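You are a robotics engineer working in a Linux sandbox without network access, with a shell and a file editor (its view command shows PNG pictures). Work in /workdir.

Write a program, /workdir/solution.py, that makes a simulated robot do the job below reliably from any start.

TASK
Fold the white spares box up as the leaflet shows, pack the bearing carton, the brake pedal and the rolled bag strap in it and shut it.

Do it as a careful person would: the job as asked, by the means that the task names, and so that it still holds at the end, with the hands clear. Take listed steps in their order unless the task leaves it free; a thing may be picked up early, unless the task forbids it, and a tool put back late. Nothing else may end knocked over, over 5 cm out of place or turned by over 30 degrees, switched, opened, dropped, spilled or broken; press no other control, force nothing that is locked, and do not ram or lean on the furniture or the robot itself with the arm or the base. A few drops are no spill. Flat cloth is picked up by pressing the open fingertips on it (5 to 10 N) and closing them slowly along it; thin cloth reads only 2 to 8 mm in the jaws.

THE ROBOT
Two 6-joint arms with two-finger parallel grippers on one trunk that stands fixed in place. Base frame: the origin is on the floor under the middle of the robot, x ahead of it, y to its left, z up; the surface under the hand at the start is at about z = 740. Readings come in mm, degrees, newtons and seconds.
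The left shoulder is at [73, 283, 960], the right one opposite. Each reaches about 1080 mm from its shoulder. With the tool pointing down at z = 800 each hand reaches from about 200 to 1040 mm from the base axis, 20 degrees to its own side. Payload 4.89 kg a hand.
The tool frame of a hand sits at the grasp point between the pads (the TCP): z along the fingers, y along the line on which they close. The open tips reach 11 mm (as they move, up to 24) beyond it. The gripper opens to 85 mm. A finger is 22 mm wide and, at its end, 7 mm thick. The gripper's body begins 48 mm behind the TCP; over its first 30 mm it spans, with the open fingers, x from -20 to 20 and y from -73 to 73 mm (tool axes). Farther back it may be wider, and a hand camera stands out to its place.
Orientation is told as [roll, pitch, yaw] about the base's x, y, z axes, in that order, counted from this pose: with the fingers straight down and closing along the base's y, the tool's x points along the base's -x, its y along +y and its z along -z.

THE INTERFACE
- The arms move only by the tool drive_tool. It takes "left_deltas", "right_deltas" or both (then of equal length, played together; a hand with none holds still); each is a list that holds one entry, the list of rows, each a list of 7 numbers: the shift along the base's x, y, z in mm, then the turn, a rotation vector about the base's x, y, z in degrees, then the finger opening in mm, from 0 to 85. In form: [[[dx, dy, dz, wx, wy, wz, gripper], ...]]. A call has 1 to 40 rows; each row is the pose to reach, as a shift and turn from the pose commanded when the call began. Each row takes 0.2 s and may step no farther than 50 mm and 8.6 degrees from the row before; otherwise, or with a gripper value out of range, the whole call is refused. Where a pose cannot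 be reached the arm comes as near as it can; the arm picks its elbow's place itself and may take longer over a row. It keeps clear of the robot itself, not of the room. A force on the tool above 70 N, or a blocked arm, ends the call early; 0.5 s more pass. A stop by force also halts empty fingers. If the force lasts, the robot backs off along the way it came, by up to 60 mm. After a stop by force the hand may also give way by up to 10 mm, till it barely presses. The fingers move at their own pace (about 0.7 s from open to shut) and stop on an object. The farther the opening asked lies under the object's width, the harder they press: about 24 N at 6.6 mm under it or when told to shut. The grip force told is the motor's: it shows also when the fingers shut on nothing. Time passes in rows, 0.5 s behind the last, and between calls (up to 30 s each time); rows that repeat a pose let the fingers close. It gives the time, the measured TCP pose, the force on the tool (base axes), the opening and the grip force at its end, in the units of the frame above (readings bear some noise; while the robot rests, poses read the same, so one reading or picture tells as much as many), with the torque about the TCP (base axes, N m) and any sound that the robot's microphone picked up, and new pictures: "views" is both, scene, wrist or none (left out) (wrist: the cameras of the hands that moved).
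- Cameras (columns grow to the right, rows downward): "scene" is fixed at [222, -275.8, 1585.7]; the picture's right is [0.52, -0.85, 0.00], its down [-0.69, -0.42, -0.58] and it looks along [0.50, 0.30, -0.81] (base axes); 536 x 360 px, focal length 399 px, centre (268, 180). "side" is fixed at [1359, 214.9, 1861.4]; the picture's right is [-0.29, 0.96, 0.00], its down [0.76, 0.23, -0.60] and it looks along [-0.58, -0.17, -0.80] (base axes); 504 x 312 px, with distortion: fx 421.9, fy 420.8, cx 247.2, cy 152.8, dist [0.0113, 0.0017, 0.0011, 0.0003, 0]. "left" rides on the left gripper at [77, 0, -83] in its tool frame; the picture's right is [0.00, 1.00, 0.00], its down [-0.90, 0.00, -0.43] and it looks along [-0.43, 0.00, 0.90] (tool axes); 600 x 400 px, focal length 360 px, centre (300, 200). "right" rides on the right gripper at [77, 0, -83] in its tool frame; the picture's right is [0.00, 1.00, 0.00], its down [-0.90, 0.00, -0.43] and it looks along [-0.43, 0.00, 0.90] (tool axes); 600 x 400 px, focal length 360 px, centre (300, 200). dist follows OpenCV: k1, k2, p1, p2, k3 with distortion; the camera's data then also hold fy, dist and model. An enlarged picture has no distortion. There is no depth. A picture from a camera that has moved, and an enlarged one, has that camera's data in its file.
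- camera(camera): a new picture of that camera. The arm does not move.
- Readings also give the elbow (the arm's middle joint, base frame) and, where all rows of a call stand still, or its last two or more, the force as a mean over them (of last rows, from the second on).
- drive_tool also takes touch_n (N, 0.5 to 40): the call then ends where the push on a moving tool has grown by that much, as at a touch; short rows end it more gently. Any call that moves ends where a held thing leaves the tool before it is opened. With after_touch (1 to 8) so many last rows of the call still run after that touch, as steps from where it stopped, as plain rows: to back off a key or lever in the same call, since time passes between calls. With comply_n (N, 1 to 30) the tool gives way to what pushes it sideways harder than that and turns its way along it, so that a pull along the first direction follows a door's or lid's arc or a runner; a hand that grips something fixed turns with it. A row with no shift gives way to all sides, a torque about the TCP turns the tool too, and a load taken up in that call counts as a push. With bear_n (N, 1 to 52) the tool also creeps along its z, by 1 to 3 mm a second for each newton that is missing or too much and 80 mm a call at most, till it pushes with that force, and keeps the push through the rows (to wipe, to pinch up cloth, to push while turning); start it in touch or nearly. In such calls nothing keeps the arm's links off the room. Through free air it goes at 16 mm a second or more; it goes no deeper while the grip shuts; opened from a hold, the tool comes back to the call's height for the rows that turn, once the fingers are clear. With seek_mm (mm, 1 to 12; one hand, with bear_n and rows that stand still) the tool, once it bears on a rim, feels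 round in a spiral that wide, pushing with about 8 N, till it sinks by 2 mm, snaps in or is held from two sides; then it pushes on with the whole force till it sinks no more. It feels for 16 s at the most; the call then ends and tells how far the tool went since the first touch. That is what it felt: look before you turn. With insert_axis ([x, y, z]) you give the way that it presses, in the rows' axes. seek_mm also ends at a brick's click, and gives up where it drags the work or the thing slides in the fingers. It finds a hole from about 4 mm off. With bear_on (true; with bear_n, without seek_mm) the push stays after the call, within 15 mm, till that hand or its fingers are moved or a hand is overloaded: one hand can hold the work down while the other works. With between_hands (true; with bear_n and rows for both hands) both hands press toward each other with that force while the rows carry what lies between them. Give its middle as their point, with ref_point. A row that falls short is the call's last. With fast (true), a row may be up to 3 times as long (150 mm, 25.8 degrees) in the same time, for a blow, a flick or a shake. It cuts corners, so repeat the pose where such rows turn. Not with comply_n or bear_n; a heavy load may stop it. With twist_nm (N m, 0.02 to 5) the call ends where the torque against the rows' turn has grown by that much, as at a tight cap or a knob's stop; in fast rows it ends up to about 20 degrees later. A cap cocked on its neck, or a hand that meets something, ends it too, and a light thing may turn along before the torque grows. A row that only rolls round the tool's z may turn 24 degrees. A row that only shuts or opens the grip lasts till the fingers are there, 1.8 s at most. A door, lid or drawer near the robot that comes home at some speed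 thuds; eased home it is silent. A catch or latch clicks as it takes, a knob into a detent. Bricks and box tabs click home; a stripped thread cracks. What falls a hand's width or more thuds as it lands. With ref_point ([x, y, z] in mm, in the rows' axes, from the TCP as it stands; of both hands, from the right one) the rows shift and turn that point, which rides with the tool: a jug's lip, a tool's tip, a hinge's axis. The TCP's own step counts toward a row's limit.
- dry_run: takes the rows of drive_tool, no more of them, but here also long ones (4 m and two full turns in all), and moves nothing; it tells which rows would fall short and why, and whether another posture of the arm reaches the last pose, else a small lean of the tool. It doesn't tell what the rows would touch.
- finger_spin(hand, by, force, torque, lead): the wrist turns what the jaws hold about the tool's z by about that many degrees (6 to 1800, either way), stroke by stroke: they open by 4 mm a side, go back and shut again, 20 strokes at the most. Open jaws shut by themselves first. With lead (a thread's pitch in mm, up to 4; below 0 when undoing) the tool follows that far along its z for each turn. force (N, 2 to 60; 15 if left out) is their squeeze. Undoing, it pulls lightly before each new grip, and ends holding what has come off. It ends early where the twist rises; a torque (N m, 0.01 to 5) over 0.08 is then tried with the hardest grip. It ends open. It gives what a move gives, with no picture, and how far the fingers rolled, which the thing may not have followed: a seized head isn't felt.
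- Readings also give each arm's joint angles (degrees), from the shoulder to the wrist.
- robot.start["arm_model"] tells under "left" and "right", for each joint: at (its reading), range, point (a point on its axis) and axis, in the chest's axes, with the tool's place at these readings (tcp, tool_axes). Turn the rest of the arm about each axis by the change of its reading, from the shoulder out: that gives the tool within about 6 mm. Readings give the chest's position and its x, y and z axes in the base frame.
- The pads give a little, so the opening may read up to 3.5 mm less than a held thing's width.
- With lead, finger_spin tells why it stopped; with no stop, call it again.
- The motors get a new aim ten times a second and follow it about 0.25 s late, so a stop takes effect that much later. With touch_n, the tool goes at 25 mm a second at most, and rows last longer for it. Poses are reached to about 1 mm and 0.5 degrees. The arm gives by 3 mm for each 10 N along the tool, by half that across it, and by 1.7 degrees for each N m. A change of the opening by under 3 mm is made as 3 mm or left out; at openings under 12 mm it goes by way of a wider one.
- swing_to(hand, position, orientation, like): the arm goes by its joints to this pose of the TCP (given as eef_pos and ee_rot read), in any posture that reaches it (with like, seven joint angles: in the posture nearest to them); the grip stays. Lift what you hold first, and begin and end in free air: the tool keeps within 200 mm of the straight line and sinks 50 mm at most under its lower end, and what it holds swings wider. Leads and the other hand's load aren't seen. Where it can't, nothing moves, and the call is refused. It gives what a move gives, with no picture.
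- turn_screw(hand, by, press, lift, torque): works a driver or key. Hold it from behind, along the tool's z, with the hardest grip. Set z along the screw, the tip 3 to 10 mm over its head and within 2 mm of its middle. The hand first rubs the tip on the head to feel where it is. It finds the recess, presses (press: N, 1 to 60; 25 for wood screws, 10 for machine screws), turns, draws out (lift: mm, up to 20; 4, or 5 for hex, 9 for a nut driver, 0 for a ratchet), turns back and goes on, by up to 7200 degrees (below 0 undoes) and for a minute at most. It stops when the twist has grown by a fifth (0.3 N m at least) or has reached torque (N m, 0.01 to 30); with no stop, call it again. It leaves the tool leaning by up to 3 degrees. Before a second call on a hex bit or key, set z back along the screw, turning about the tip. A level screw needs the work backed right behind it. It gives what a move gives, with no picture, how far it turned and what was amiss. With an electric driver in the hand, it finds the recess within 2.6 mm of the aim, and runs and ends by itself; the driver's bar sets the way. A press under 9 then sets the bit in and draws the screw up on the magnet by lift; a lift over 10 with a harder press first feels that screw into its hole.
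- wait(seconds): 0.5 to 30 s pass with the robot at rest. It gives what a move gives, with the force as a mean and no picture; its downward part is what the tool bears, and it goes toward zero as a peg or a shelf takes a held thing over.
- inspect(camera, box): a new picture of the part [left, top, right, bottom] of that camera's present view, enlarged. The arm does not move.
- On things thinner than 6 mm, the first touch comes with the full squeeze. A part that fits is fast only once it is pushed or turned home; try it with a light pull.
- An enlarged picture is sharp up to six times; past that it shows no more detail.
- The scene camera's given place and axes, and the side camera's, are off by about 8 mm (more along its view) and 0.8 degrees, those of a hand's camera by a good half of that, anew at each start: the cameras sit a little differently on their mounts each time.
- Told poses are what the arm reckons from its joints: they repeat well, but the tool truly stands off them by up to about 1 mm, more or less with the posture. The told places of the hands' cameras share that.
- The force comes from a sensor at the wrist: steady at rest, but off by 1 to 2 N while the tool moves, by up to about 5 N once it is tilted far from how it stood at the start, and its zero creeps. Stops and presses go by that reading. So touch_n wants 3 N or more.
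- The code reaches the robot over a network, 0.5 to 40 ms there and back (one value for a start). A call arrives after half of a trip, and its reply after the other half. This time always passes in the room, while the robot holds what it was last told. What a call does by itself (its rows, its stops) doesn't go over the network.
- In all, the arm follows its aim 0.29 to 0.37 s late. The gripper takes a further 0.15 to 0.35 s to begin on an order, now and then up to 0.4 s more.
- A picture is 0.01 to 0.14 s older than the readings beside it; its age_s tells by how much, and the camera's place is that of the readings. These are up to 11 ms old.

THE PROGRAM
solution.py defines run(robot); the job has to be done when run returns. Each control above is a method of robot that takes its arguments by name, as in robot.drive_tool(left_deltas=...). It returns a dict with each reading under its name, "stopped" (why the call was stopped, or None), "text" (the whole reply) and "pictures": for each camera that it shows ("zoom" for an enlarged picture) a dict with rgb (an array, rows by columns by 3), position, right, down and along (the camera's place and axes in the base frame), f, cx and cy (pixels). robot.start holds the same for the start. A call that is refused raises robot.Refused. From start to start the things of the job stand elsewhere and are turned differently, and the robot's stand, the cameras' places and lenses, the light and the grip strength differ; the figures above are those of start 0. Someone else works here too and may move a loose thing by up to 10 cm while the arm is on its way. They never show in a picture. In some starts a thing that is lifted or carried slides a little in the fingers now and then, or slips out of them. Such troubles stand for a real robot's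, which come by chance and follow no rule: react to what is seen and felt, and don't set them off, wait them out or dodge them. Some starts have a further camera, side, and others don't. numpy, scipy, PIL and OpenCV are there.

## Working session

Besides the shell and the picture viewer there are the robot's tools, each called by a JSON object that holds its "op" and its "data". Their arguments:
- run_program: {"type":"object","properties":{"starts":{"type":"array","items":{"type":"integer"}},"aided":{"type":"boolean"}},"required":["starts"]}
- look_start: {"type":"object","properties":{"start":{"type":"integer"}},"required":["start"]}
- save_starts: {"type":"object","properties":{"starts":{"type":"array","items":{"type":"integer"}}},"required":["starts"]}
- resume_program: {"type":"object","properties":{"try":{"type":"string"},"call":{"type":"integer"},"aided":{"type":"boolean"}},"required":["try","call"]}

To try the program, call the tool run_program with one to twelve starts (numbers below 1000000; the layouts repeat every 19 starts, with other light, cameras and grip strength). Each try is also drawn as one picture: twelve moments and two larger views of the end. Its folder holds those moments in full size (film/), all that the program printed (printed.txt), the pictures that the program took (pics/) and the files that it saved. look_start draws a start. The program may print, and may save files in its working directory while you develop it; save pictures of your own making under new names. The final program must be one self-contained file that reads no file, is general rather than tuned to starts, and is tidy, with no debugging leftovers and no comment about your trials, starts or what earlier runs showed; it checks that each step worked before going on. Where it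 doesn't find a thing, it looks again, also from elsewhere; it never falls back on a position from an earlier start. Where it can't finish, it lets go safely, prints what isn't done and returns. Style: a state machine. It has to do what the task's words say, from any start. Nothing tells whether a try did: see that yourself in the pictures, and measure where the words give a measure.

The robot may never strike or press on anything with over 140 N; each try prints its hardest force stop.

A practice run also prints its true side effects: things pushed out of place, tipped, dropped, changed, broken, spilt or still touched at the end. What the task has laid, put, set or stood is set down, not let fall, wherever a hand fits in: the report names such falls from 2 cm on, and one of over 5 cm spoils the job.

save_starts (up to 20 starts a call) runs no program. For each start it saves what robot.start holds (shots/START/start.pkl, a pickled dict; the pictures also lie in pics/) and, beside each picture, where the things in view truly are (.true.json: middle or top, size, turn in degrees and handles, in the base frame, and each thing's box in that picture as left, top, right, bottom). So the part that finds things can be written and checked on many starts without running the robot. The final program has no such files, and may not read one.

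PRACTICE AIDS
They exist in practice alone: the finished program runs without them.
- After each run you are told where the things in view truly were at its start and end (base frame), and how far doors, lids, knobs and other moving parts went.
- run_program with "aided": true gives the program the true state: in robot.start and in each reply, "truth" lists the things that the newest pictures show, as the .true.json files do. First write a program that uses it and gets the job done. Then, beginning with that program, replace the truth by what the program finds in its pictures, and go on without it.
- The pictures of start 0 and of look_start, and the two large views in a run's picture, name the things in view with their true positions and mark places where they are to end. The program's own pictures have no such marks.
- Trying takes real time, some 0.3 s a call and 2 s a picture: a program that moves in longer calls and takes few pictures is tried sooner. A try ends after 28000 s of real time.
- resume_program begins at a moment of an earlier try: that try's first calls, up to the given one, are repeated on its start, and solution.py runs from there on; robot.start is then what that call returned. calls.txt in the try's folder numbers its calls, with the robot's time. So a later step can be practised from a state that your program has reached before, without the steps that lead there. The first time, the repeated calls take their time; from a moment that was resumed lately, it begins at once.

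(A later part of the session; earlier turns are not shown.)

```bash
        arc = [hinge.at_edge(camera, radius, angle, lean * angle / top) for angle in range(5, top + 1, 5)]
        self.move(hand, arc)
        pull = self.force(hand) - free
        self.move(hand, [hinge.at_edge(camera, radius + 12, top, lean)], 4)
        return max(pull @ hinge.out, pull @ (hinge.out * cos(top) + Z * sin(top))) > 1.2

    def bend(self, hand, hinge, camera, top, radius, seconds):
        """Pushes a raised panel over from behind, and keeps it there while the crease sets."""
        start = hinge.under(camera, hinge.depth + 6)
        self.move(hand, [shifted(start, Z * 45), start], 15, 8)
        arc = [hinge.behind(camera, radius, angle) for angle in np.linspace(35, top, 12)]
        self.move(hand, [hinge.under(camera, 0.85 * radius)] + arc, 8, settle=1)
        if seconds:
            self.arms.wait(seconds)
        self.move(hand, [hinge.behind(camera, radius, angle) for angle in np.linspace(top, 75, 7)], 10)

    def fold(self, hand, hinge, camera, top, radius, seconds, least, riders=()):
        """Folds a panel until it springs back to no less than the least angle. The other hand holds the box.

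        Riders are the panels on it that may get bent on the way.
        """
        above = hinge.at_edge(camera, hinge.depth + 7)
        creases = {hinge.name: (0, 115), **dict.fromkeys(riders, (-50, 10))}
        for extra in (0, 4, 8, 12):
            self.approach(hand, above, creases)
            if self.box.folds[hinge.name] >= least:
                return
            if self.box.folds[hinge.name] > 25 or self.lift_edge(hand, hinge, camera):
                self.bend(hand, hinge, camera, top + extra, radius, seconds)
                self.box = self.box.but({hinge.name: 0.56 * top, **dict.fromkeys(riders, -30)})
        raise Trouble(f"the {hinge.name} does not stay folded")

    def pinch(self, hand, q):
        """Goes down astride a wall and takes hold of it."""
        self.move(hand, [shifted(q, Z * 70), q], 20)
        self.move(hand, [shifted(q, opening=0)], settle=2)
        if not 1 < self.arms.opening(hand) < 6:
            raise Trouble("the side wall is not in the fingers")

    # ---- carrying

    def obstacles(self, spare):
        """Points of the box's raised parts and of the other spares."""
        points = np.vstack([self.box.points("face")] + [put(place, other.solid * (share, share, 1))
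                           for other, place in self.spares.items() if other is not spare for share in (1, 0.5)])
        return points[points[:, 2] > TABLE_Z + 8]

    def carry(self, spare, goals, goal_floor, leans):
        """Takes a spare to the first of the goals that a hand can reach; says whether there was one."""
        for _ in range(3):
            place = self.spares[spare]
            plan = plan_carry(self.table, spare, place, self.floor(place), goals, goal_floor, self.obstacles(spare), leans)
            if plan is None:
                return False
            hand, width, start, end = plan
            self.rest(OTHER[hand])
            self.travel(hand, shifted(start, Z * 90))
            if not self.sight(spare, [self.look(hand)], 130):
                self.rest(hand)
                self.find_spares([spare])
            elif length(self.spares[spare][:2] - place[:2]) < 12 and abs(self.spares[spare][2] - place[2]) < 15:
                self.take(hand, spare, width, placed(self.spares[spare], unplaced(place, start)), end)
                return True
        raise Trouble(f"the {spare.name} does not stay in its place")

    def take(self, hand, spare, width, start, end):
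        """Picks a spare up, carries it low, sets it down and looks at it."""
        self.arms.go({hand: [shifted(start, Z * 70)]})
        if self.arms.go({hand: [start]}, touch=8):
            raise Trouble(f"the fingers met something beside the {spare.name}")
        self.arms.go({hand: [shifted(start, opening=0)]}, settle=1)
        if abs(self.arms.opening(hand) - width) > 6:
            raise Trouble(f"the {spare.name} is not in the fingers")
        self.loaded = hand
        path = carry_path(hand, shifted(start, opening=0), shifted(end, opening=0), self.obstacles(spare))
        self.arms.go({hand: path}, 22, settle=1, carrying=True)
        self.arms.go({hand: [shifted(end, -Z * 4, 0)]}, 3, touch=4, carrying=True)
        if self.arms.aims[hand][2] > end[2] + 13:
            self.arms.go({hand: path[::-1]}, 22, carrying=True)
            raise Trouble(f"the {spare.name} met something on its way down")
        q = shifted(self.arms.aims[hand], opening=end[6])
        self.arms.go({hand: [q]}, settle=2)
        self.loaded = None
        self.arms.go({hand: [shifted(q, Z * 60), shifted(q, Z * 90, width + 22)]})
        self.spares[spare] = vec(*end[:2], self.spares[spare][2] + end[3] - start[3])
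        if not self.sight(spare, [self.look(hand)], 60):
            raise Trouble(f"the {spare.name} is not where it was set down")

    def park(self, spare, zone):
        """Sets a spare down outside a zone and the work area, if possible within easy reach for packing."""
        zone = zone | footprint(put(self.site, WORK_AREA), 60) | footprint(self.box.points("corners"), 50)
        free = ~zone & (self.table.to_edge > 45) & (self.table.to_things > 55)
        for other, place in self.spares.items():
            free &= (other is spare) | (length(MAP_POINTS[..., :2] - place[:2]) > 88)
        spots = MAP_POINTS[::3, ::3][free[::3, ::3]]
        cost = (length(spots[:, :2] - self.spares[spare][:2]) + 600 * ~handy(self.site, spots)
                + 5 * np.maximum(0, 75 - self.table.edge_room(spots)) + 3 * np.maximum(0, 90 - self.table.free_room(spots)))
        goals = [vec(*spot[:2], 215) for spot in spots[np.argsort(cost)]]
        if not self.carry(spare, goals, 0, (0, 15, 28, 38)):
            raise Trouble(f"there is no way to move the {spare.name}")

E
cat > src/p8_job.py <<'E'

# ---------------------------------------------------------------- the job

EARS = {sign: {f"{side} back ear": 1, f"{side} front ear": -1} for sign, side in SIDE_NAME.items()}
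INSIDE = vec(78, 48)
SIDE_STANDS, EAR_STANDS, WING_STANDS = 86, 62, 89


def in_zone(zone, place):
    return map_value(np.float32(zone), put(place, np.zeros(3))) > 0.5


class Job(Worker):
    """The steps of the job. Each checks its own result and returns the name of the next."""

    def survey(self):
        """Finds the blank, the spares and the free table, and trues up the hand cameras on the blank."""
        views = []
        for number in range(len(OVERVIEWS)):
            views += self.overview(number)
            boxes = [fit_box([view], search_box(view, Box((680, 50, 0)), 280, np.arange(-235, 125, 4)), reaches=(16, 10, 6, 4, 3))
                     for view in views[-2:]]
            amount, best = max((evidence(view, box, 3)[1].sum(), i) for i, (view, box) in enumerate(zip(views[-2:], boxes)))
            if amount > 130:
                break
        else:
            raise Trouble("the flat box was not found")
        self.box = boxes[best]
        self.whites = {hand: card_colour([view for view in views if view.hand == hand], self.box) for hand in HANDS}
        self.find_spares([spare for spare in SPARES if not self.sight(spare, views)])
        self.table = Table(views, self.box, self.spares)
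        for hand in HANDS:
            self.rest(OTHER[hand])
            views += self.calibrate(hand, [view for view in views if view.hand == hand])
        self.rest(*HANDS)
        for spare in SPARES:
            self.sight(spare, views, 30)
        self.table = Table(views, self.box, self.spares)
        self.site = choose_site(self.table)
        return "first_side"

    def calibrate(self, hand, earlier):
        """Fits a camera's mount to views of the blank from all round, and returns the new views."""
        views, middle = [], put(self.box.place, BLANK_MIDDLE)
        for camera, height in ((90, 300), (150, 380), (210, 260), (270, 300))[::1 if hand == "left" else -1]:
            poses = (viewing(middle, height + extra, camera + swing, tilt)
                     for extra, swing, tilt in itertools.product((0, 80, 160), (0, 25, -25), (22, 32, 12)))
            for q in itertools.islice((q for q in poses if margin(self.table, hand, [q]) > 10), 1):
                self.travel(hand, q)
                views.append(self.look(hand))
        self.box = fit_box(earlier + views, self.box, mounts=[self.mounts[hand]], reaches=(16, 10, 6, 4, 3, 2))
        if len(views) < 2 or min(support(view, self.box) for view in views) < FOUND:
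            raise Trouble(f"the {hand} camera's views of the blank do not agree")
        self.whites[hand] = card_colour(views, self.box)
        return views

    def clear(self, zone):
        """Parks the spares that lie in a zone."""
        for spare in SPARES:
            if in_zone(zone, self.spares[spare]):
                self.park(spare, zone)
        self.rest(*HANDS)

    def swept(self, places):
        """The part of the table that the blank covers at these places."""
        outline = Box((0, 0, 0)).points("corners") - Z * TABLE_Z
        return np.any([footprint(put(place, outline), 50) for place in places], 0)

    def first_side(self):
        """Folds one side where the blank lies, so that there is a wall to slide it by."""
        options = []
        for sign in [sign for sign in SIDES if self.box.folds[SIDES[sign].name] > 25] or SIDES:
            fold, slide = plan_first_side(self.table, self.box.place, sign), plan_slide(self.table, self.box.place, self.site, sign)
            options.append((min(fold[0], slide[0]), sign, fold, slide))
        room, sign, fold, slide = max(options, key=lambda option: option[0])
        if room < 0:
            return "drag"
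        _, worker, camera, hold = fold
        self.clear(self.swept(slide[3]) | footprint(put(self.box.place, WORK_AREA), 60))
        self.hold(OTHER[worker], hold)
        self.fold(worker, SIDES[sign], camera, 165, 35, 30, SIDE_STANDS, EARS[sign])
        self.rest(*HANDS)
        return "slide"

    def drag(self):
        """Draws a blank that lies too awkwardly for any fold toward the site, under one fingertip."""
        shift = put(self.site, BLANK_MIDDLE) - put(self.box.place, BLANK_MIDDLE)
        shift *= min(1, 80 / max(1, length(shift)))
        self.clear(self.swept([self.box.place, self.box.place + shift]))
        holds = [(hand, holding(0, 50, local_camera(hand, self.box.place, toward - self.box.place[2]), lean))
                 for hand in HANDS for toward in (150, 210) for lean in (0, HOLD_LEAN)]
        hand, q = max(holds, key=lambda hold: min(30, margin(self.table, hold[0], [placed(self.box.place, hold[1])])))
        self.hold(hand, q, press=4)
        self.arms.go({hand: [shifted(self.arms.aims[hand], shift)]}, 8)
        self.box = self.box.but(place=self.box.place + shift)
        self.rest(hand)
        self.find_box()
        self.rest(*HANDS)
        return "first_side"

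    def slide(self):
        """Slides the blank by its standing side to where both arms reach it well."""
        sign = max(SIDES, key=lambda sign: self.box.folds[SIDES[sign].name])
        room, hand, camera, places = plan_slide(self.table, self.box.place, self.site, sign)
        if room < -8:
            raise Trouble("there is no room to slide the blank")
        self.clear(self.swept(places))
        grip = on_side(sign, camera, 44)
        self.approach(hand, grip)
        self.pinch(hand, grip)
        error = self.box.place - places[0]
        places = [place + error * share for place, share in zip(places, np.linspace(1, 0, len(places)))]
        self.arms.go({hand: [placed(place, shifted(grip, opening=0)) for place in places]}, 15, 4)
        self.box = self.box.but(place=self.site)
        self.move(hand, [grip], settle=2)
        self.approach(hand, grip, height=220)
        if np.any(np.abs(self.box.place - self.site) > (15, 15, 6)):
            raise Trouble("the blank did not follow the hand")
        for spare in SPARES:
            if not handy(self.site, put(self.spares[spare], np.zeros(3))):
                self.park(spare, np.zeros(self.table.to_edge.shape, bool))
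        self.clear(footprint(put(self.site, WORK_AREA), 50))
        return "second_side"

    def hold_for_side(self, sign):
        """Holds the base for work on a side, and returns the hand that is free for it."""
        worker = SIDE_NAME[sign]
        self.rest(worker)
        self.hold(OTHER[worker], holding(-25 * sign, 0, 270 - 90 * sign))
        return worker

    def second_side(self):
        sign = min(SIDES, key=lambda sign: self.box.folds[SIDES[sign].name])
        self.fold(self.hold_for_side(sign), SIDES[sign], 270, 165, 35, 30, SIDE_STANDS, EARS[sign])
        self.rest(*HANDS)
        return "ears"

    def ears(self):
        for sign in SIDES:
            hand, camera = self.hold_for_side(sign), 270 + 90 * sign
            above = pose((sign * SIDE_X, 0, 0), camera)
            for extra in (0, 8, 16):
                self.approach(hand, above, dict.fromkeys(EARS[sign], (-55, 100)), 170)
                ears = {name: end for name, end in EARS[sign].items() if self.box.folds[name] < EAR_STANDS}
                if not ears:
                    break
                for name, end in ears.items():
                    self.turn_ear(hand, sign, end, camera, self.box.folds[name] - 14, 155 + extra)
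                    self.box = self.box.but({name: 79})
            else:
                raise Trouble("an ear does not stay folded")
        self.rest(*HANDS)
        return "front"

    def turn_ear(self, hand, sign, end, camera, start, top):
        q = behind_ear(sign, end, camera, start)
        self.move(hand, [at_height(q, 80), q], 40)
        self.move(hand, [behind_ear(sign, end, camera, angle) for angle in np.linspace(start, top, 19)], settle=1)
        back = [behind_ear(sign, end, camera, angle) for angle in np.linspace(top, 65, 7)]
        self.move(hand, back + [at_height(back[-1], 80)], 20)

    def front(self):
        """Raises the front wall and rolls the wall top and the inner wall over the ears."""
        above = pose((0, -150, 0), 360)
        self.approach("right", above, {"front wall": (0, 95), "wall top": (0, 70)}, 170)
        if self.box.folds["front wall"] < 15 and self.box.folds["wall top"] < 12:
            self.move("right", [pose((0, -230, 170), 360)])
            self.hold("left", holding(0, -77, 90))
            self.approach("right", TOP_OF_FRONT.at_edge(360, TOP_OF_FRONT.depth + 7))
            if not self.lift_edge("right", TOP_OF_FRONT, 360, 65, 20):
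                raise Trouble("the edge of the inner wall slid off the fingertip")
            self.box = self.box.but({"wall top": 19})
            self.move("right", [pose((0, -185, 90), 360), pose((0, -230, 170), 360)])
        self.hold("left", holding(0, 35, 90), press=14)
        self.approach("right", above, height=170)
        self.move("right", [pose((0, -185, 90), 360, -90, 45, 36)])
        if self.box.folds["front wall"] < 15:
            self.raise_front()
        self.roll_front()
        self.rest("left")
        self.move("right", [pose((0, -62, 80), 360), pose((0, -62, 54), 360)])
        self.move("right", [pose((0, -62, 36), 360)], 2, settle=2)
        self.box = self.box.but({name: 90 for name in ("front wall", "wall top", "inner wall", *EARS[1], *EARS[-1])
                                 if "back" not in name} | {hinge.name: 90 for hinge in SIDES.values()})
        self.approach("right", pose((0, -110, 0), 360), {"front wall": (40, 95)}, 200)
        if self.box.folds["front wall"] < 82:
            raise Trouble("the tabs did not stay in their slots")
        self.box = self.box.but({"front wall": 90})
        return "back_wall"

    def raise_front(self):
        start = scooping(0, 110, 45)
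        self.move("right", [standing(start, 20), standing(start, 1), standing(scooping(0, 86, 45), 1)], 8)
        self.move("right", [scooping(angle, 83 - angle / 8, 45 - 0.3 * max(0, angle - 30)) for angle in range(10, 111, 10)], 6)
        self.arms.wait(5)
        self.move("right", [scooping(80, 73, 30), scooping(60, 76, 35), scooping(45, 85, 40), scooping(45, 125, 45)], 12)
        self.box = self.box.but({"front wall": 45, "wall top": 33})

    def roll_front(self):
        self.move("right", [pushing(35, 125), pushing(40, 95), pushing(50, 70)], 12)
        self.move("right", [pushing(angle, 68) for angle in range(60, 101, 10)], 6)
        self.move("right", [rolling(60, 5, 20, 28), rolling(80, 10, 22, 21)], 4)
        self.move("right", [rolling(90, 20, 24, 20)], 3)
        self.move("right", [rolling(90, 45, 27, 20), rolling(90, 70, 31, 16)], 2, 3)
        self.box = self.box.but({"front wall": 51, "wall top": 54, "inner wall": 32})
        self.move("right", [pose((0, -EAR_Y, 12), 360)], 2, 3, settle=4)
        for height in (22, 26, 30, 34):
            if self.arms.opening("right") > 12:
                self.move("right", [pose((0, -EAR_Y, height), 360)], 2, settle=2)
        if not 6 < self.arms.opening("right") <= 12:
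            raise Trouble("the inner wall did not swing in")
        self.move("right", [pose((0, -EAR_Y, 18), 360)], 2, settle=1)
        self.move("right", [pose((0, -EAR_Y, 18), 360, opening=36)], settle=2)
        self.rise("right")

    def back_wall(self):
        """Creases the back wall by tipping the tray up while the lid is held flat."""
        self.hold("right", holding(30, 186, 0))
        self.box.lying = "back wall"
        for top in (93, 100, 100):
            self.approach("left", on_tray(self.box.folds["back wall"], 36), {"back wall": (0, 70)}, 190)
            tilt = self.box.folds["back wall"]
            if tilt > 34:
                return "wings_and_flap"
            self.pinch("left", on_tray(tilt, 36))
            self.move("left", [on_tray(angle, 0) for angle in np.linspace(tilt, top, 24)])
            self.arms.wait(15)
            self.move("left", [on_tray(angle, 0) for angle in np.linspace(top, 47, 12)])
            self.box = self.box.but({"back wall": 45})
            self.move("left", [on_tray(47, 36)], settle=2)
        raise Trouble("the back wall does not stay folded")

    def wings_and_flap(self):
        """With the box lying on its lid: the wings are bent to stand, the flap only so far that it will spring."""
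        if self.here("right")[2] > 20:
            self.hold("right", holding(30, 186, 0))
        self.fold("left", WINGS[-1], 270, 168, 29, 25, WING_STANDS)
        self.fold("left", FLAP, 180, 104, 27, 0, 42)
        self.rest(*HANDS)
        self.hold("left", holding(-30, 186, 180))
        self.fold("right", WINGS[1], 270, 168, 29, 25, WING_STANDS)
        self.rest("right")
        return "stand_up"

    def stand_up(self):
        """Tips the tray back onto its base, which raises the lid."""
        if self.box.lying != "base":
            self.approach("left", on_tray(self.box.folds["back wall"], 36), {"back wall": (30, 70)}, 190)
            tilt = self.box.folds["back wall"]
            self.pinch("left", on_tray(tilt, 36))
            self.move("left", [on_tray(angle, 0) for angle in np.linspace(tilt, 0, 13)])
            self.box.lying = "base"
            self.move("left", [on_tray(0, 36)], settle=2)
        self.rest("left")
        self.look_inside()
        return "pack"

    def look_inside(self):
        self.approach("right", pose((0, -10, 0), 270, opening=85), {"back wall": (25, 70)}, 230)

    def packed(self, spare):
        corners = seen_from(self.box.place, put(self.spares[spare], spare.solid))
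        return np.all(np.abs(corners[:, :2] - (0, 2)) < INSIDE + 1)

    def pack(self):
        for _ in range(3 * len(SPARES)):
            waiting = [spare for spare in SPARES if not self.packed(spare)]
            if not waiting:
                break
            spare = min(waiting, key=lambda spare: self.floor(self.spares[spare]) == 0)
            slots = [spare.slot] + [spare.slot * (0, 1, 1) + X * x for x in (0, -50, 50, -25, 25)]
            goals = [vec(*put(self.box.place, slot * (1, 1, 0))[:2], self.box.place[2] + slot[2]) for slot in slots]
            if not self.carry(spare, [goal for goal in goals if self.fits(spare, goal)], CARD, (0, 15)):
                self.park(spare, np.zeros(self.table.to_edge.shape, bool))
        self.rest("left")
        self.look_inside()
        view = self.look("right")
        for spare in SPARES:
            if not (self.sight(spare, [view], 30) and self.packed(spare)):
                raise Trouble(f"the {spare.name} is not in the box")
        return "shut"

    def fits(self, spare, goal):
        """Whether a spare at the goal keeps clear of the others."""
        room = footprint(put(goal, spare.solid), 4)
        return not any((room & footprint(put(place, other.solid))).any() for other, place in self.spares.items() if other is not spare)

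    def shut(self):
        """The left hand brings the lid over; the right one folds the flap in behind the front wall and presses."""
        self.approach("right", pose((0, -40, 0), 360), {"back wall": (25, 95), "lid": (0, 60)}, 200)
        wall, lid = self.box.folds["back wall"], self.box.folds["back wall"] + self.box.folds["lid"]
        self.hold("right", holding(0, -62, 270, 35, WALL_HEIGHT + CARD), press=8)
        start = behind_lid(wall, lid, 123)
        self.travel("left", placed(self.box.place, shifted(start, -25 * spoke(lid + 90))))
        self.move("left", [behind_lid(*angles) for angles in np.linspace((wall - 2, lid - 2), (90, max(lid, 90)), 11)], 10)
        over = [behind_lid(90, angle, 105 - 0.6 * (angle - 90)) for angle in np.linspace(max(lid, 90), 150, 13)]
        self.move("left", over[:-2], 10)
        self.box = self.box.but({"back wall": 52, "lid": 28})
        self.move("right", [shifted(self.here("right"), Z * 12), pose((0, -130, 70), 270, -90, 35), pose((0, -130, 130), 360, -90, 15, 48)])
        self.move("left", over[-2:], 10)
        self.move("right", [shifted(tucking(27, 55), Z * 30), tucking(27, 55)], 12)
        self.move("left", [shifted(self.here("left"), (0, 10, 15)), behind_box(85, 70), behind_box(85, 36), behind_box(67.5, 36)], 10)
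        free = self.force("right")
        for q in [tucking(*angles) for angles in ((26, 70), (25, 90), (23, 108), (16, 106), (11.5, 103))] + [on_lid(11.5), on_lid(6), on_lid(1)]:
            self.move("right", [q], 3, 3, settle=1)
            if length(self.force("right") - free) > 16:
                raise Trouble("the lid does not go down freely")
        self.arms.wait(10)
        self.rise("right", 100)
        self.move("left", [behind_box(85, 36)])
        self.rest("left")
        return "check_shut"

    def check_shut(self):
        self.arms.wait(10)
        self.box = self.box.but(dict.fromkeys(("back wall", "lid", "flap", *(wing.name for wing in WINGS.values())), 90))
        self.approach("right", pose((0, -110, 0), 360), {"lid": (30, 96)}, 220)
        self.rest(*HANDS)
        if self.box.folds["back wall"] + self.box.folds["lid"] < 174:
            raise Trouble("the lid does not stay shut")
        return "done"

    def recover(self):
        """After trouble: lets go, and finds the box and the spares anew."""
        self.let_go()
        if self.site is not None:
            self.rest(*HANDS)
            self.find_box()
            views = self.overview(0)
            for spare in SPARES:
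                self.sight(spare, views)
            self.rest(*HANDS)


STILL_TO_DO = {
    "survey": "finding the box and the spares",
    "first_side": "folding the sides",
    "drag": "folding the sides",
    "slide": "folding the second side",
    "second_side": "folding the second side",
    "ears": "folding the ears",
    "front": "folding the front wall",
    "back_wall": "folding the back wall",
    "wings_and_flap": "folding the lid's wings and flap",
    "stand_up": "standing the box on its base",
    "pack": "packing the spares",
    "shut": "shutting the lid",
    "check_shut": "shutting the lid",
}
MOST_ATTEMPTS = 5


def run(robot):
    job, state = Job(robot), "survey"
    attempts, troubled = dict.fromkeys(STILL_TO_DO, 0), False
    while state != "done" and attempts[state] < MOST_ATTEMPTS:
        attempts[state] += 1
        try:
            if troubled:
                job.recover()
            state, troubled = getattr(job, state)(), False
        except (Trouble, robot.Refused) as trouble:
            print(f"Trouble while {STILL_TO_DO[state]}: {trouble}.")
            troubled = True
    if state == "done":
        print("The box is folded, packed and shut.")
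        return
    try:
        job.let_go()
    except (Trouble, robot.Refused) as trouble:
        print(f"Trouble while letting go: {trouble}.")
    print(f"Not done: {STILL_TO_DO[state]} and all that follows.")
E
cat > dev/rehearse.py <<'E'
"""kinematic rehearsal of src/ on the 19 layouts: no vision, no contact"""
exec(open('/workdir/dev/vlib.py').read())
L=pickle.load(open('/workdir/tmp/layouts.pkl','rb'))
class FakeArms(Arms):
    def __init__(s,robot): s.aims={h:REST[h].copy() for h in HANDS}; s.t=0; s.worst=[1e9,1e9,1e9]; s.open={h:0 for h in HANDS}; s.tag=''; s.where=['']*3
    def pose(s,h): return s.aims[h].copy()
    def opening(s,h): return s.open[h]
    def force(s,h): return np.zeros(3)
    def wait(s,t): s.t+=t
    def go(s,paths,step=30,swing=7,settle=0,touch=None,carrying=False):
        rows=in_rows({h:[s.aims[h],*p] for h,p in paths.items()},step,swing); s.t+=.2*(len(rows)+settle)+.5
        for r in rows:
            for h,q in r.items():
                assert CAMERA_RANGE[h][0]-1<=q[3]<=CAMERA_RANGE[h][1]+1,(h,q)
                assert length(tcp(q)-tcp(s.aims[h]))<50
            s.aims.update(r)
            v=(min(arm_joints(h,q)[4] for h,q in r.items()),gap(*(arm_balls(h,q) for h,q in s.aims.items())),min(s.table.ball_room(arm_balls(h,q)) for h,q in r.items()))
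            for i in range(3):
                if v[i]<s.worst[i]:
                    s.worst[i]=v[i]; f=sys._getframe(1)
                    while f.f_code.co_filename[-6:]!='job.py' and f.f_back: f=f.f_back
                    s.where[i]=f'{s.tag}:{f.f_lineno}'
        return False
Arms=FakeArms
class Fake(Job):
    def look(s,h): s.arms.t+=.6
    def locate(s,h,creases=()): s.look(h)
    def sight(s,sp,v,radius=0): return True
    def hold(s,hand,q,press=18):
        s.approach(hand,q,height=max(HOVER-25,q[2]+60)); s.move(hand,[q]); s.arms.t+=6
    def lift_edge(s,hand,hinge,camera,top=85,lean=0):
        s.move(hand,[hinge.at_edge(camera,hinge.depth+7)]+[hinge.at_edge(camera,hinge.depth,a,lean*a/top) for a in range(0,top+1,5)]); s.arms.t+=5; return True
    def pinch(s,h,q): s.arms.open[h]=3; Job.pinch(s,h,q)
    def roll_front(s): s.arms.open['right']=9; Job.roll_front(s)
    def take(s,hand,spare,width,start,end):
        s.arms.open[hand]=width; p=carry_path(hand,shifted(start,opening=0),shifted(end,opening=0),s.obstacles(spare))
        s.moves.append('%s%s%s(%d,%d)h%d'%(spare.name.split()[-1][0],hand[0].upper(),'l%d'%length(start[4:6]) if length(start[4:6])>1 else '',*end[:2],max(q[2] for q in p)-740)); Job.take(s,hand,spare,width,start,end)
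    def find_box(s): pass
def rehearse(n,site=None,box=None,state='first_side',until='done',quiet=False):
    j=Fake(None); j.table=Table.__new__(Table); j.table.__dict__=L[n][0]; j.arms.table=j.table; j.moves=[]
    j.box=Box(L[n][1] if box is None else box); j.spares={sp:L[n][2][sp.name].copy() for sp in SPARES}; j.site=choose_site(j.table) if site is None else vec(*site); t=time.time(); err=''; k=0
    while state!=until and k<20:
        j.arms.tag=state; k+=1
        if state=='drag': j.moves.append('DRAG')
        try: state=getattr(j,state)()
        except Trouble as e: err=f'{state}: {e}'; break
    quiet or print(n,j.site[:2],'t%.0f cpu%.0f'%(j.arms.t,time.time()-t),*['%s%.0f@%s'%x for x in zip('RGT',j.arms.worst,j.arms.where)],*j.moves,err,flush=True)
    return j
if __name__=='__main__':
    for n in ([int(a) for a in sys.argv[1:]] or range(19)): rehearse(n)
E
sed -i 's/tb.to_things = depth_inside(in_front_of(things,put(B.place,BLANK_MIDDLE)))/tb.to_things = 40+depth_inside(depth_inside(in_front_of(things,put(B.place,BLANK_MIDDLE)))>40)/' dev/t6.py; python3 dev/t6.py; export OMP_NUM_THREADS=1; python3 dev/rehearse.py 1 0 2>&1 | tail
```

```text
    return (length(place[:2] - BEST_SITE[:2]) + 3 * max(0, 150 - table.edge_room(put(place, np.zeros(3))))
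                                                                 ~~~~~~~~~~~~~~~^^^^^^^^^^^^^^^^^^^^^^^^^
  File "/workdir/src/p4_table.py", line 154, in edge_room
    return map_value(self.to_edge, points)
  File "/workdir/src/p4_table.py", line 102, in map_value
    return sample(cells, np.clip((points[..., :2] - MAP_CORNER) / CELL, 0, len(cells) - 1))
  File "/workdir/src/p3_vision.py", line 54, in sample
    return values.reshape(-1, *image.shape[2:])[:count].reshape(*pixels.shape[:-1], *image.shape[2:])
           ~~~~~~~~~~~~~~~~~~~~~~~~~~~~~~~~~~~~~~~~~~~~~~~~~~~~^^^^^^^^^^^^^^^^^^^^^^^^^^^^^^^^^^^^^^
TypeError: reshape() takes exactly 1 argument (0 given)
```

```bash
cd /workdir && ls && wc -l src/*.py dev/*.py && cat src/p1_basics.py src/p2_box.py
```

```text
dev
pics
runs
shots
solution.py
src
start0
tmp
   181 src/p1_basics.py
   117 src/p2_box.py
   160 src/p3_vision.py
   163 src/p4_table.py
    99 src/p5_arms.py
   238 src/p6_paths.py
   268 src/p7_worker.py
   372 src/p8_job.py
   151 dev/core.py
    19 dev/e1.py
    26 dev/e2.py
    20 dev/e3.py
    22 dev/e4.py
    12 dev/e5.py
    29 dev/e6.py
    33 dev/e7.py
    28 dev/fake.py
    11 dev/mont.py
   109 dev/ops.py
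    50 dev/rehearse.py
    21 dev/s1.py
    22 dev/t1.py
    20 dev/t2.py
    29 dev/t3.py
    12 dev/t4.py
    15 dev/t5.py
    35 dev/t6.py
    27 dev/util.py
    28 dev/vlib.py
  2317 total
"""Folds the white spares box as its leaflet shows, packs the three spares in it and shuts it.

Lengths are in mm, angles in degrees and forces in N. Everything is found with the two hand cameras.
"""
import itertools
import re

import cv2
import numpy as np
from scipy import ndimage
from scipy.spatial.transform import Rotation

TABLE_Z = 740.0
HANDS = ("left", "right")
OTHER = {"left": "right", "right": "left"}
X, Y, Z = np.eye(3)


class Trouble(Exception):
    """A step did not go as it should."""


# ---------------------------------------------------------------- geometry

def vec(*values):
    return np.array(values, float)


def sin(angle):
    return np.sin(np.radians(angle))


def cos(angle):
    return np.cos(np.radians(angle))


def heading(angle):
    return vec(cos(angle), sin(angle), 0)


def bearing(v):
    return np.degrees(np.arctan2(v[1], v[0]))


def wrap(angle, period=360):
    return (angle + period / 2) % period - period / 2


def length(v):
    return np.linalg.norm(v, axis=-1)


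def unit(v):
    return v / np.maximum(length(v), 1e-9)[..., None]


def turn(rotation_vector):
    return cv2.Rodrigues(np.radians(rotation_vector))[0]


def put(place, points):
    """Base-frame positions of points given in the frame of a place (x, y, yaw) on the table."""
    return points @ turn(Z * place[2]).T + (place[0], place[1], TABLE_Z)


def seen_from(place, points):
    """The reverse of put."""
    return (points - vec(place[0], place[1], TABLE_Z)) @ turn(Z * place[2])


# ---------------------------------------------------------------- hand poses
# A pose is [x, y, z of the shut fingertips, bearing of the hand camera, lean x, lean y, opening].

TIP = 23.8
DOWN = np.diag([-1.0, 1.0, -1.0])
FINGERTIP = np.array([(side * x, y, rise) for side in (1, -1) for x, y, rise in
                      ((8, 0, 0), (8, 6, 0), (11, 6, 3), (7, 11, 6.5), (7, 12.5, 11))])


def pose(point, camera, toward=0, lean=0, opening=0):
    return vec(*point, camera, lean * cos(toward), lean * sin(toward), opening)


def tool_axes(q):
    return turn(vec(-q[5], q[4], 0)) @ turn(Z * (q[3] - 180)) @ DOWN


def tcp(q):
    return q[:3] - TIP * tool_axes(q)[:, 2]


def placed(place, q):
    """The base-frame pose for one given in the frame of a place."""
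    return vec(*put(place, q[:3]), q[3] + place[2], *(turn(Z * place[2])[:2, :2] @ q[4:6]), q[6])


def unplaced(place, q):
    return vec(*seen_from(place, q[:3]), q[3] - place[2], *(q[4:6] @ turn(Z * place[2])[:2, :2]), q[6])


def shifted(q, shift=(0, 0, 0), opening=None):
    return vec(*(q[:3] + shift), *q[3:6], q[6] if opening is None else opening)


def at_height(q, z):
    return shifted(q, Z * (z - q[2]))


def drawn_back(q, distance):
    return shifted(q, -tool_axes(q)[:, 2] * distance)


def tip_rise(opening):
    """How far the fingertips draw back as they open."""
    return 56.7 - np.sqrt(57 ** 2 - (opening / 2 - 6.3) ** 2)


def foremost(q, direction):
    """Offset of the point of the fingertips that lies farthest along a direction."""
    points = np.vstack([FINGERTIP * (1, side, -1) + (0, side * q[6] / 2, -tip_rise(q[6]))
                        for side in (1, -1)]) @ tool_axes(q).T
    weights = np.exp((points @ direction - max(points @ direction)) / 0.2)
    return weights @ points / weights.sum()


def touching(q, direction):
    """Shifts a pose so that the fingertips, coming along a direction, just touch its point."""
    return shifted(q, -foremost(q, direction))


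def standing(q, z):
    """Shifts a pose so that the lowest point of the fingertips is at height z."""
    return at_height(q, z - foremost(q, -Z)[2])


def by_pad(q, direction):
    """Shifts an open pose so that the tip of the pad that faces along a direction is at its point."""
    axes = tool_axes(q)
    return shifted(q, axes[:, 1] * np.sign(axes[:, 1] @ direction) * q[6] / 2 + axes[:, 2] * tip_rise(q[6]))


def viewing(target, height, camera, tilt=25.6):
    """The pose in which the hand camera looks at a point from that height above it."""
    q = pose((0, 0, 0), camera, camera + 180, 25.6 - tilt, 85)
    along = tool_axes(q) @ vec(-0.43, 0, 0.9)
    return shifted(q, target + along * height / along[2] - tool_axes(q) @ vec(77, 0, -83 - TIP))


def arm_joints(hand, q):
    """Three wrist points and the elbow for a base-frame pose, and the reach that is left."""
    side = 1 if hand == "left" else -1
    shoulder, up = vec(60, 420 * side, 960), -tool_axes(q)[:, 2]
    flange = q[:3] + 266 * up
    span = flange - shoulder
    out = heading(bearing(span) + side * (90 + np.degrees(np.arcsin(min(1, 134 / length(span[:2]))))))
    wrist = flange - 100 * unit(np.cross(out * side, up))
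    forearm_end = wrist + 127 * out
    span = forearm_end - shoulder + 7 * out
    along = min(425, (span @ span + 425 ** 2 - 392 ** 2) / (2 * length(span)))
    elbow = shoulder - 7 * out + along * unit(span) + np.sqrt(425 ** 2 - along ** 2) * np.cross(unit(span), out * side)
    return flange, wrist, forearm_end, elbow, 817 - length(span)


def arm_balls(hand, q):
    """The hand and its arm as rows of x, y, z, radius."""
    flange, wrist, forearm_end, elbow, _ = arm_joints(hand, q)
    half = q[6] / 2
    finger = ((half + 2, 8, 11), (half + 2, 28, 12), (half + 12, 52, 17), (max(half, 20) + 16, 72, 19), (44, 90, 19))
    gripper = np.array([(0, side * y, -rise, radius) for side in (1, -1) for y, rise, radius in finger]
                       + [(0, 0, -95, 30), (0, 0, -140, 40), (78, 0, -122, 30), (48, 0, -128, 20), (-42, 0, -124, 18)])
    links = ((flange - 0.4 * (flange - q[:3]), flange + 0.08 * (flange - q[:3]), 5),
             (flange, wrist + 0.2 * (wrist - flange), 5),
             (wrist, forearm_end + 0.15 * (forearm_end - wrist), 5),
             (forearm_end, elbow, 10))
    return np.vstack([np.c_[q[:3] + gripper[:, :3] @ tool_axes(q).T, gripper[:, 3]]]
                     + [np.c_[np.linspace(a, b, n), np.full(n, 42)] for a, b, n in links])


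def gap(balls, others):
    return (length(balls[:, None, :3] - others[:, :3]) - balls[:, 3:] - others[:, 3]).min()


# ---------------------------------------------------------------- the box
# Box frame: the origin is under the middle of the base, y points to the lid and x to the right side.

CARD = 3.0
SIDE_X, SIDE_HEIGHT = 91.4, 45.3
EAR_Y = 63.3
WALL_Y, WALL_HEIGHT, WALL_TOP = 66.6, 45.1, 6.6
LID_DEPTH, FLAP_DEPTH = 122.9, 37.0
WING_X, WING_DEPTH = 86.8, 37.2
LID_Y = WALL_Y + WALL_HEIGHT
FLAP_Y = LID_Y + LID_DEPTH
BLANK_MIDDLE = 50 * Y
SIDE_NAME = {1: "right", -1: "left"}


class Panel:
    """A convex piece of the flat blank; its outline begins and ends on the crease to its parent."""

    def __init__(self, parent, outline):
        self.parent = parent
        self.corners = np.c_[np.array(outline, float), np.full(len(outline), CARD / 2)]
        middle = self.corners.mean(0)
        self.edges = np.roll(self.corners, -1, 0) - self.corners
        outward = unit(np.cross(self.edges, Z))
        self.outward = outward * np.sign(((self.corners - middle) * outward).sum(1))[:, None]
        self.axis = np.cross(Z, self.outward[-1])
        self.normals = np.vstack([self.outward, Z, -Z])
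        self.offsets = np.r_[(self.outward * self.corners).sum(1), CARD, 0]
        shares = [(np.arange(n) + 0.5) / n for n in np.maximum(1, (length(self.edges) / 6).astype(int))]
        edge = np.concatenate([np.full(len(share), i) for i, share in enumerate(shares)])
        rim = self.corners[edge] + np.concatenate(shares)[:, None] * self.edges[edge]
        self.rim = np.vstack([rim + Z * CARD / 2, rim - Z * CARD / 2])
        self.rim_way = np.tile(unit(self.edges)[edge], (2, 1))
        self.face = np.vstack([middle + share * (rim[::2] - middle) for share in (1, 0.7, 0.35)])

    def covers(self, points):
        return (points @ self.normals.T < self.offsets).all(-1)


def make_panels():
    def both_halves(*half):
        return list(half) + [(-x, y) for x, y in half[::-1]]

    top_y = -LID_Y - WALL_TOP
    panels = {
        "base": Panel(None, both_halves((SIDE_X, -WALL_Y), (SIDE_X, WALL_Y))),
        "front wall": Panel("base", both_halves((92.5, -WALL_Y), (92.5, -LID_Y))),
        "wall top": Panel("front wall", both_halves((89, -LID_Y), (89, top_y))),
        "inner wall": Panel("wall top", both_halves((89, top_y), (86, -161.5))),
        "back wall": Panel("base", both_halves((SIDE_X, WALL_Y), (SIDE_X, LID_Y))),
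        "lid": Panel("back wall", both_halves((87.8, LID_Y), (87.8, FLAP_Y))),
        "flap": Panel("lid", both_halves((82, FLAP_Y), (71, FLAP_Y + FLAP_DEPTH))),
    }
    one_side = {
        "side": ("base", [(SIDE_X, -EAR_Y), (136.7, -EAR_Y), (136.7, EAR_Y), (SIDE_X, EAR_Y)]),
        "front ear": ("{} side", [(134.6, -EAR_Y), (134.6, -102), (124.6, -122.2), (94.8, -122.2), (94.8, -EAR_Y)]),
        "back ear": ("{} side", [(134.6, EAR_Y), (134.6, 96), (124.4, 116), (94.4, 116), (94.4, EAR_Y)]),
        "wing": ("lid", [(WING_X, 117), (102.4, 123.7), (114.4, 139.3), (124, 159), (124, 214), (WING_X, 228)]),
    }
    for (sign, side), (name, (parent, outline)) in itertools.product(SIDE_NAME.items(), one_side.items()):
        panels[f"{side} {name}"] = Panel(parent.format(side), [(sign * x, y) for x, y in outline])
    for panel in panels.values():
        beyond = panel.corners + panel.edges / 2 + panel.outward / 2
        creased = np.any([other.covers(beyond) for other in panels.values()], 0)
        panel.white = np.r_[creased, True, True]
    return panels


PANELS = make_panels()


class Box:
    """Where the box is, how far each crease is folded and which panel lies on the table."""

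    def __init__(self, place, folds=(), lying="base"):
        self.place = vec(*place)
        self.folds = {**dict.fromkeys(PANELS, 0.0), **dict(folds)}
        self.lying = lying

    def but(self, folds=(), place=None):
        return Box(self.place if place is None else place, {**self.folds, **dict(folds)}, self.lying)

    def frames(self):
        """For each panel, the rotation and shift that carry it from the flat blank to the base frame."""
        frames = {"base": (np.eye(3), np.zeros(3))}
        for name, panel in list(PANELS.items())[1:]:
            rotation, shift = frames[panel.parent]
            folded = rotation @ turn(panel.axis * self.folds[name])
            frames[name] = folded, shift + (rotation - folded) @ panel.corners[0]
        rotation, shift = frames[self.lying]
        down = turn(Z * self.place[2]) @ rotation.T
        return {name: (down @ r, down @ (s - shift) + put(self.place, np.zeros(3))) for name, (r, s) in frames.items()}

    def points(self, part="rim"):
        """The points of the panels' rims, corners or faces in the base frame."""
        return np.vstack([getattr(PANELS[name], part) @ r.T + s for name, (r, s) in self.frames().items()])

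    def rim_ways(self):
        return np.vstack([PANELS[name].rim_way @ r.T for name, (r, _) in self.frames().items()])

    def shows_white(self, eye, rays):
        """For each ray from the eye: does it first meet a white face, not a cut edge or the table?"""
        depth, white = np.full(len(rays), np.inf), np.zeros(len(rays), bool)
        for name, (rotation, shift) in self.frames().items():
            panel = PANELS[name]
            slope = panel.normals @ rotation.T @ rays.T + 1e-12
            reach = (panel.offsets - panel.normals @ rotation.T @ (eye - shift))[:, None] / slope
            entries = np.where(slope < 0, reach, 0)
            entry = entries.max(0)
            hit = (entry < np.where(slope > 0, reach, np.inf).min(0)) & (entry < depth)
            depth[hit], white[hit] = entry[hit], panel.white[entries[:, hit].argmax(0)]
        return white


RIM_OWNER = np.concatenate([[name] * len(panel.rim) for name, panel in PANELS.items()])
```

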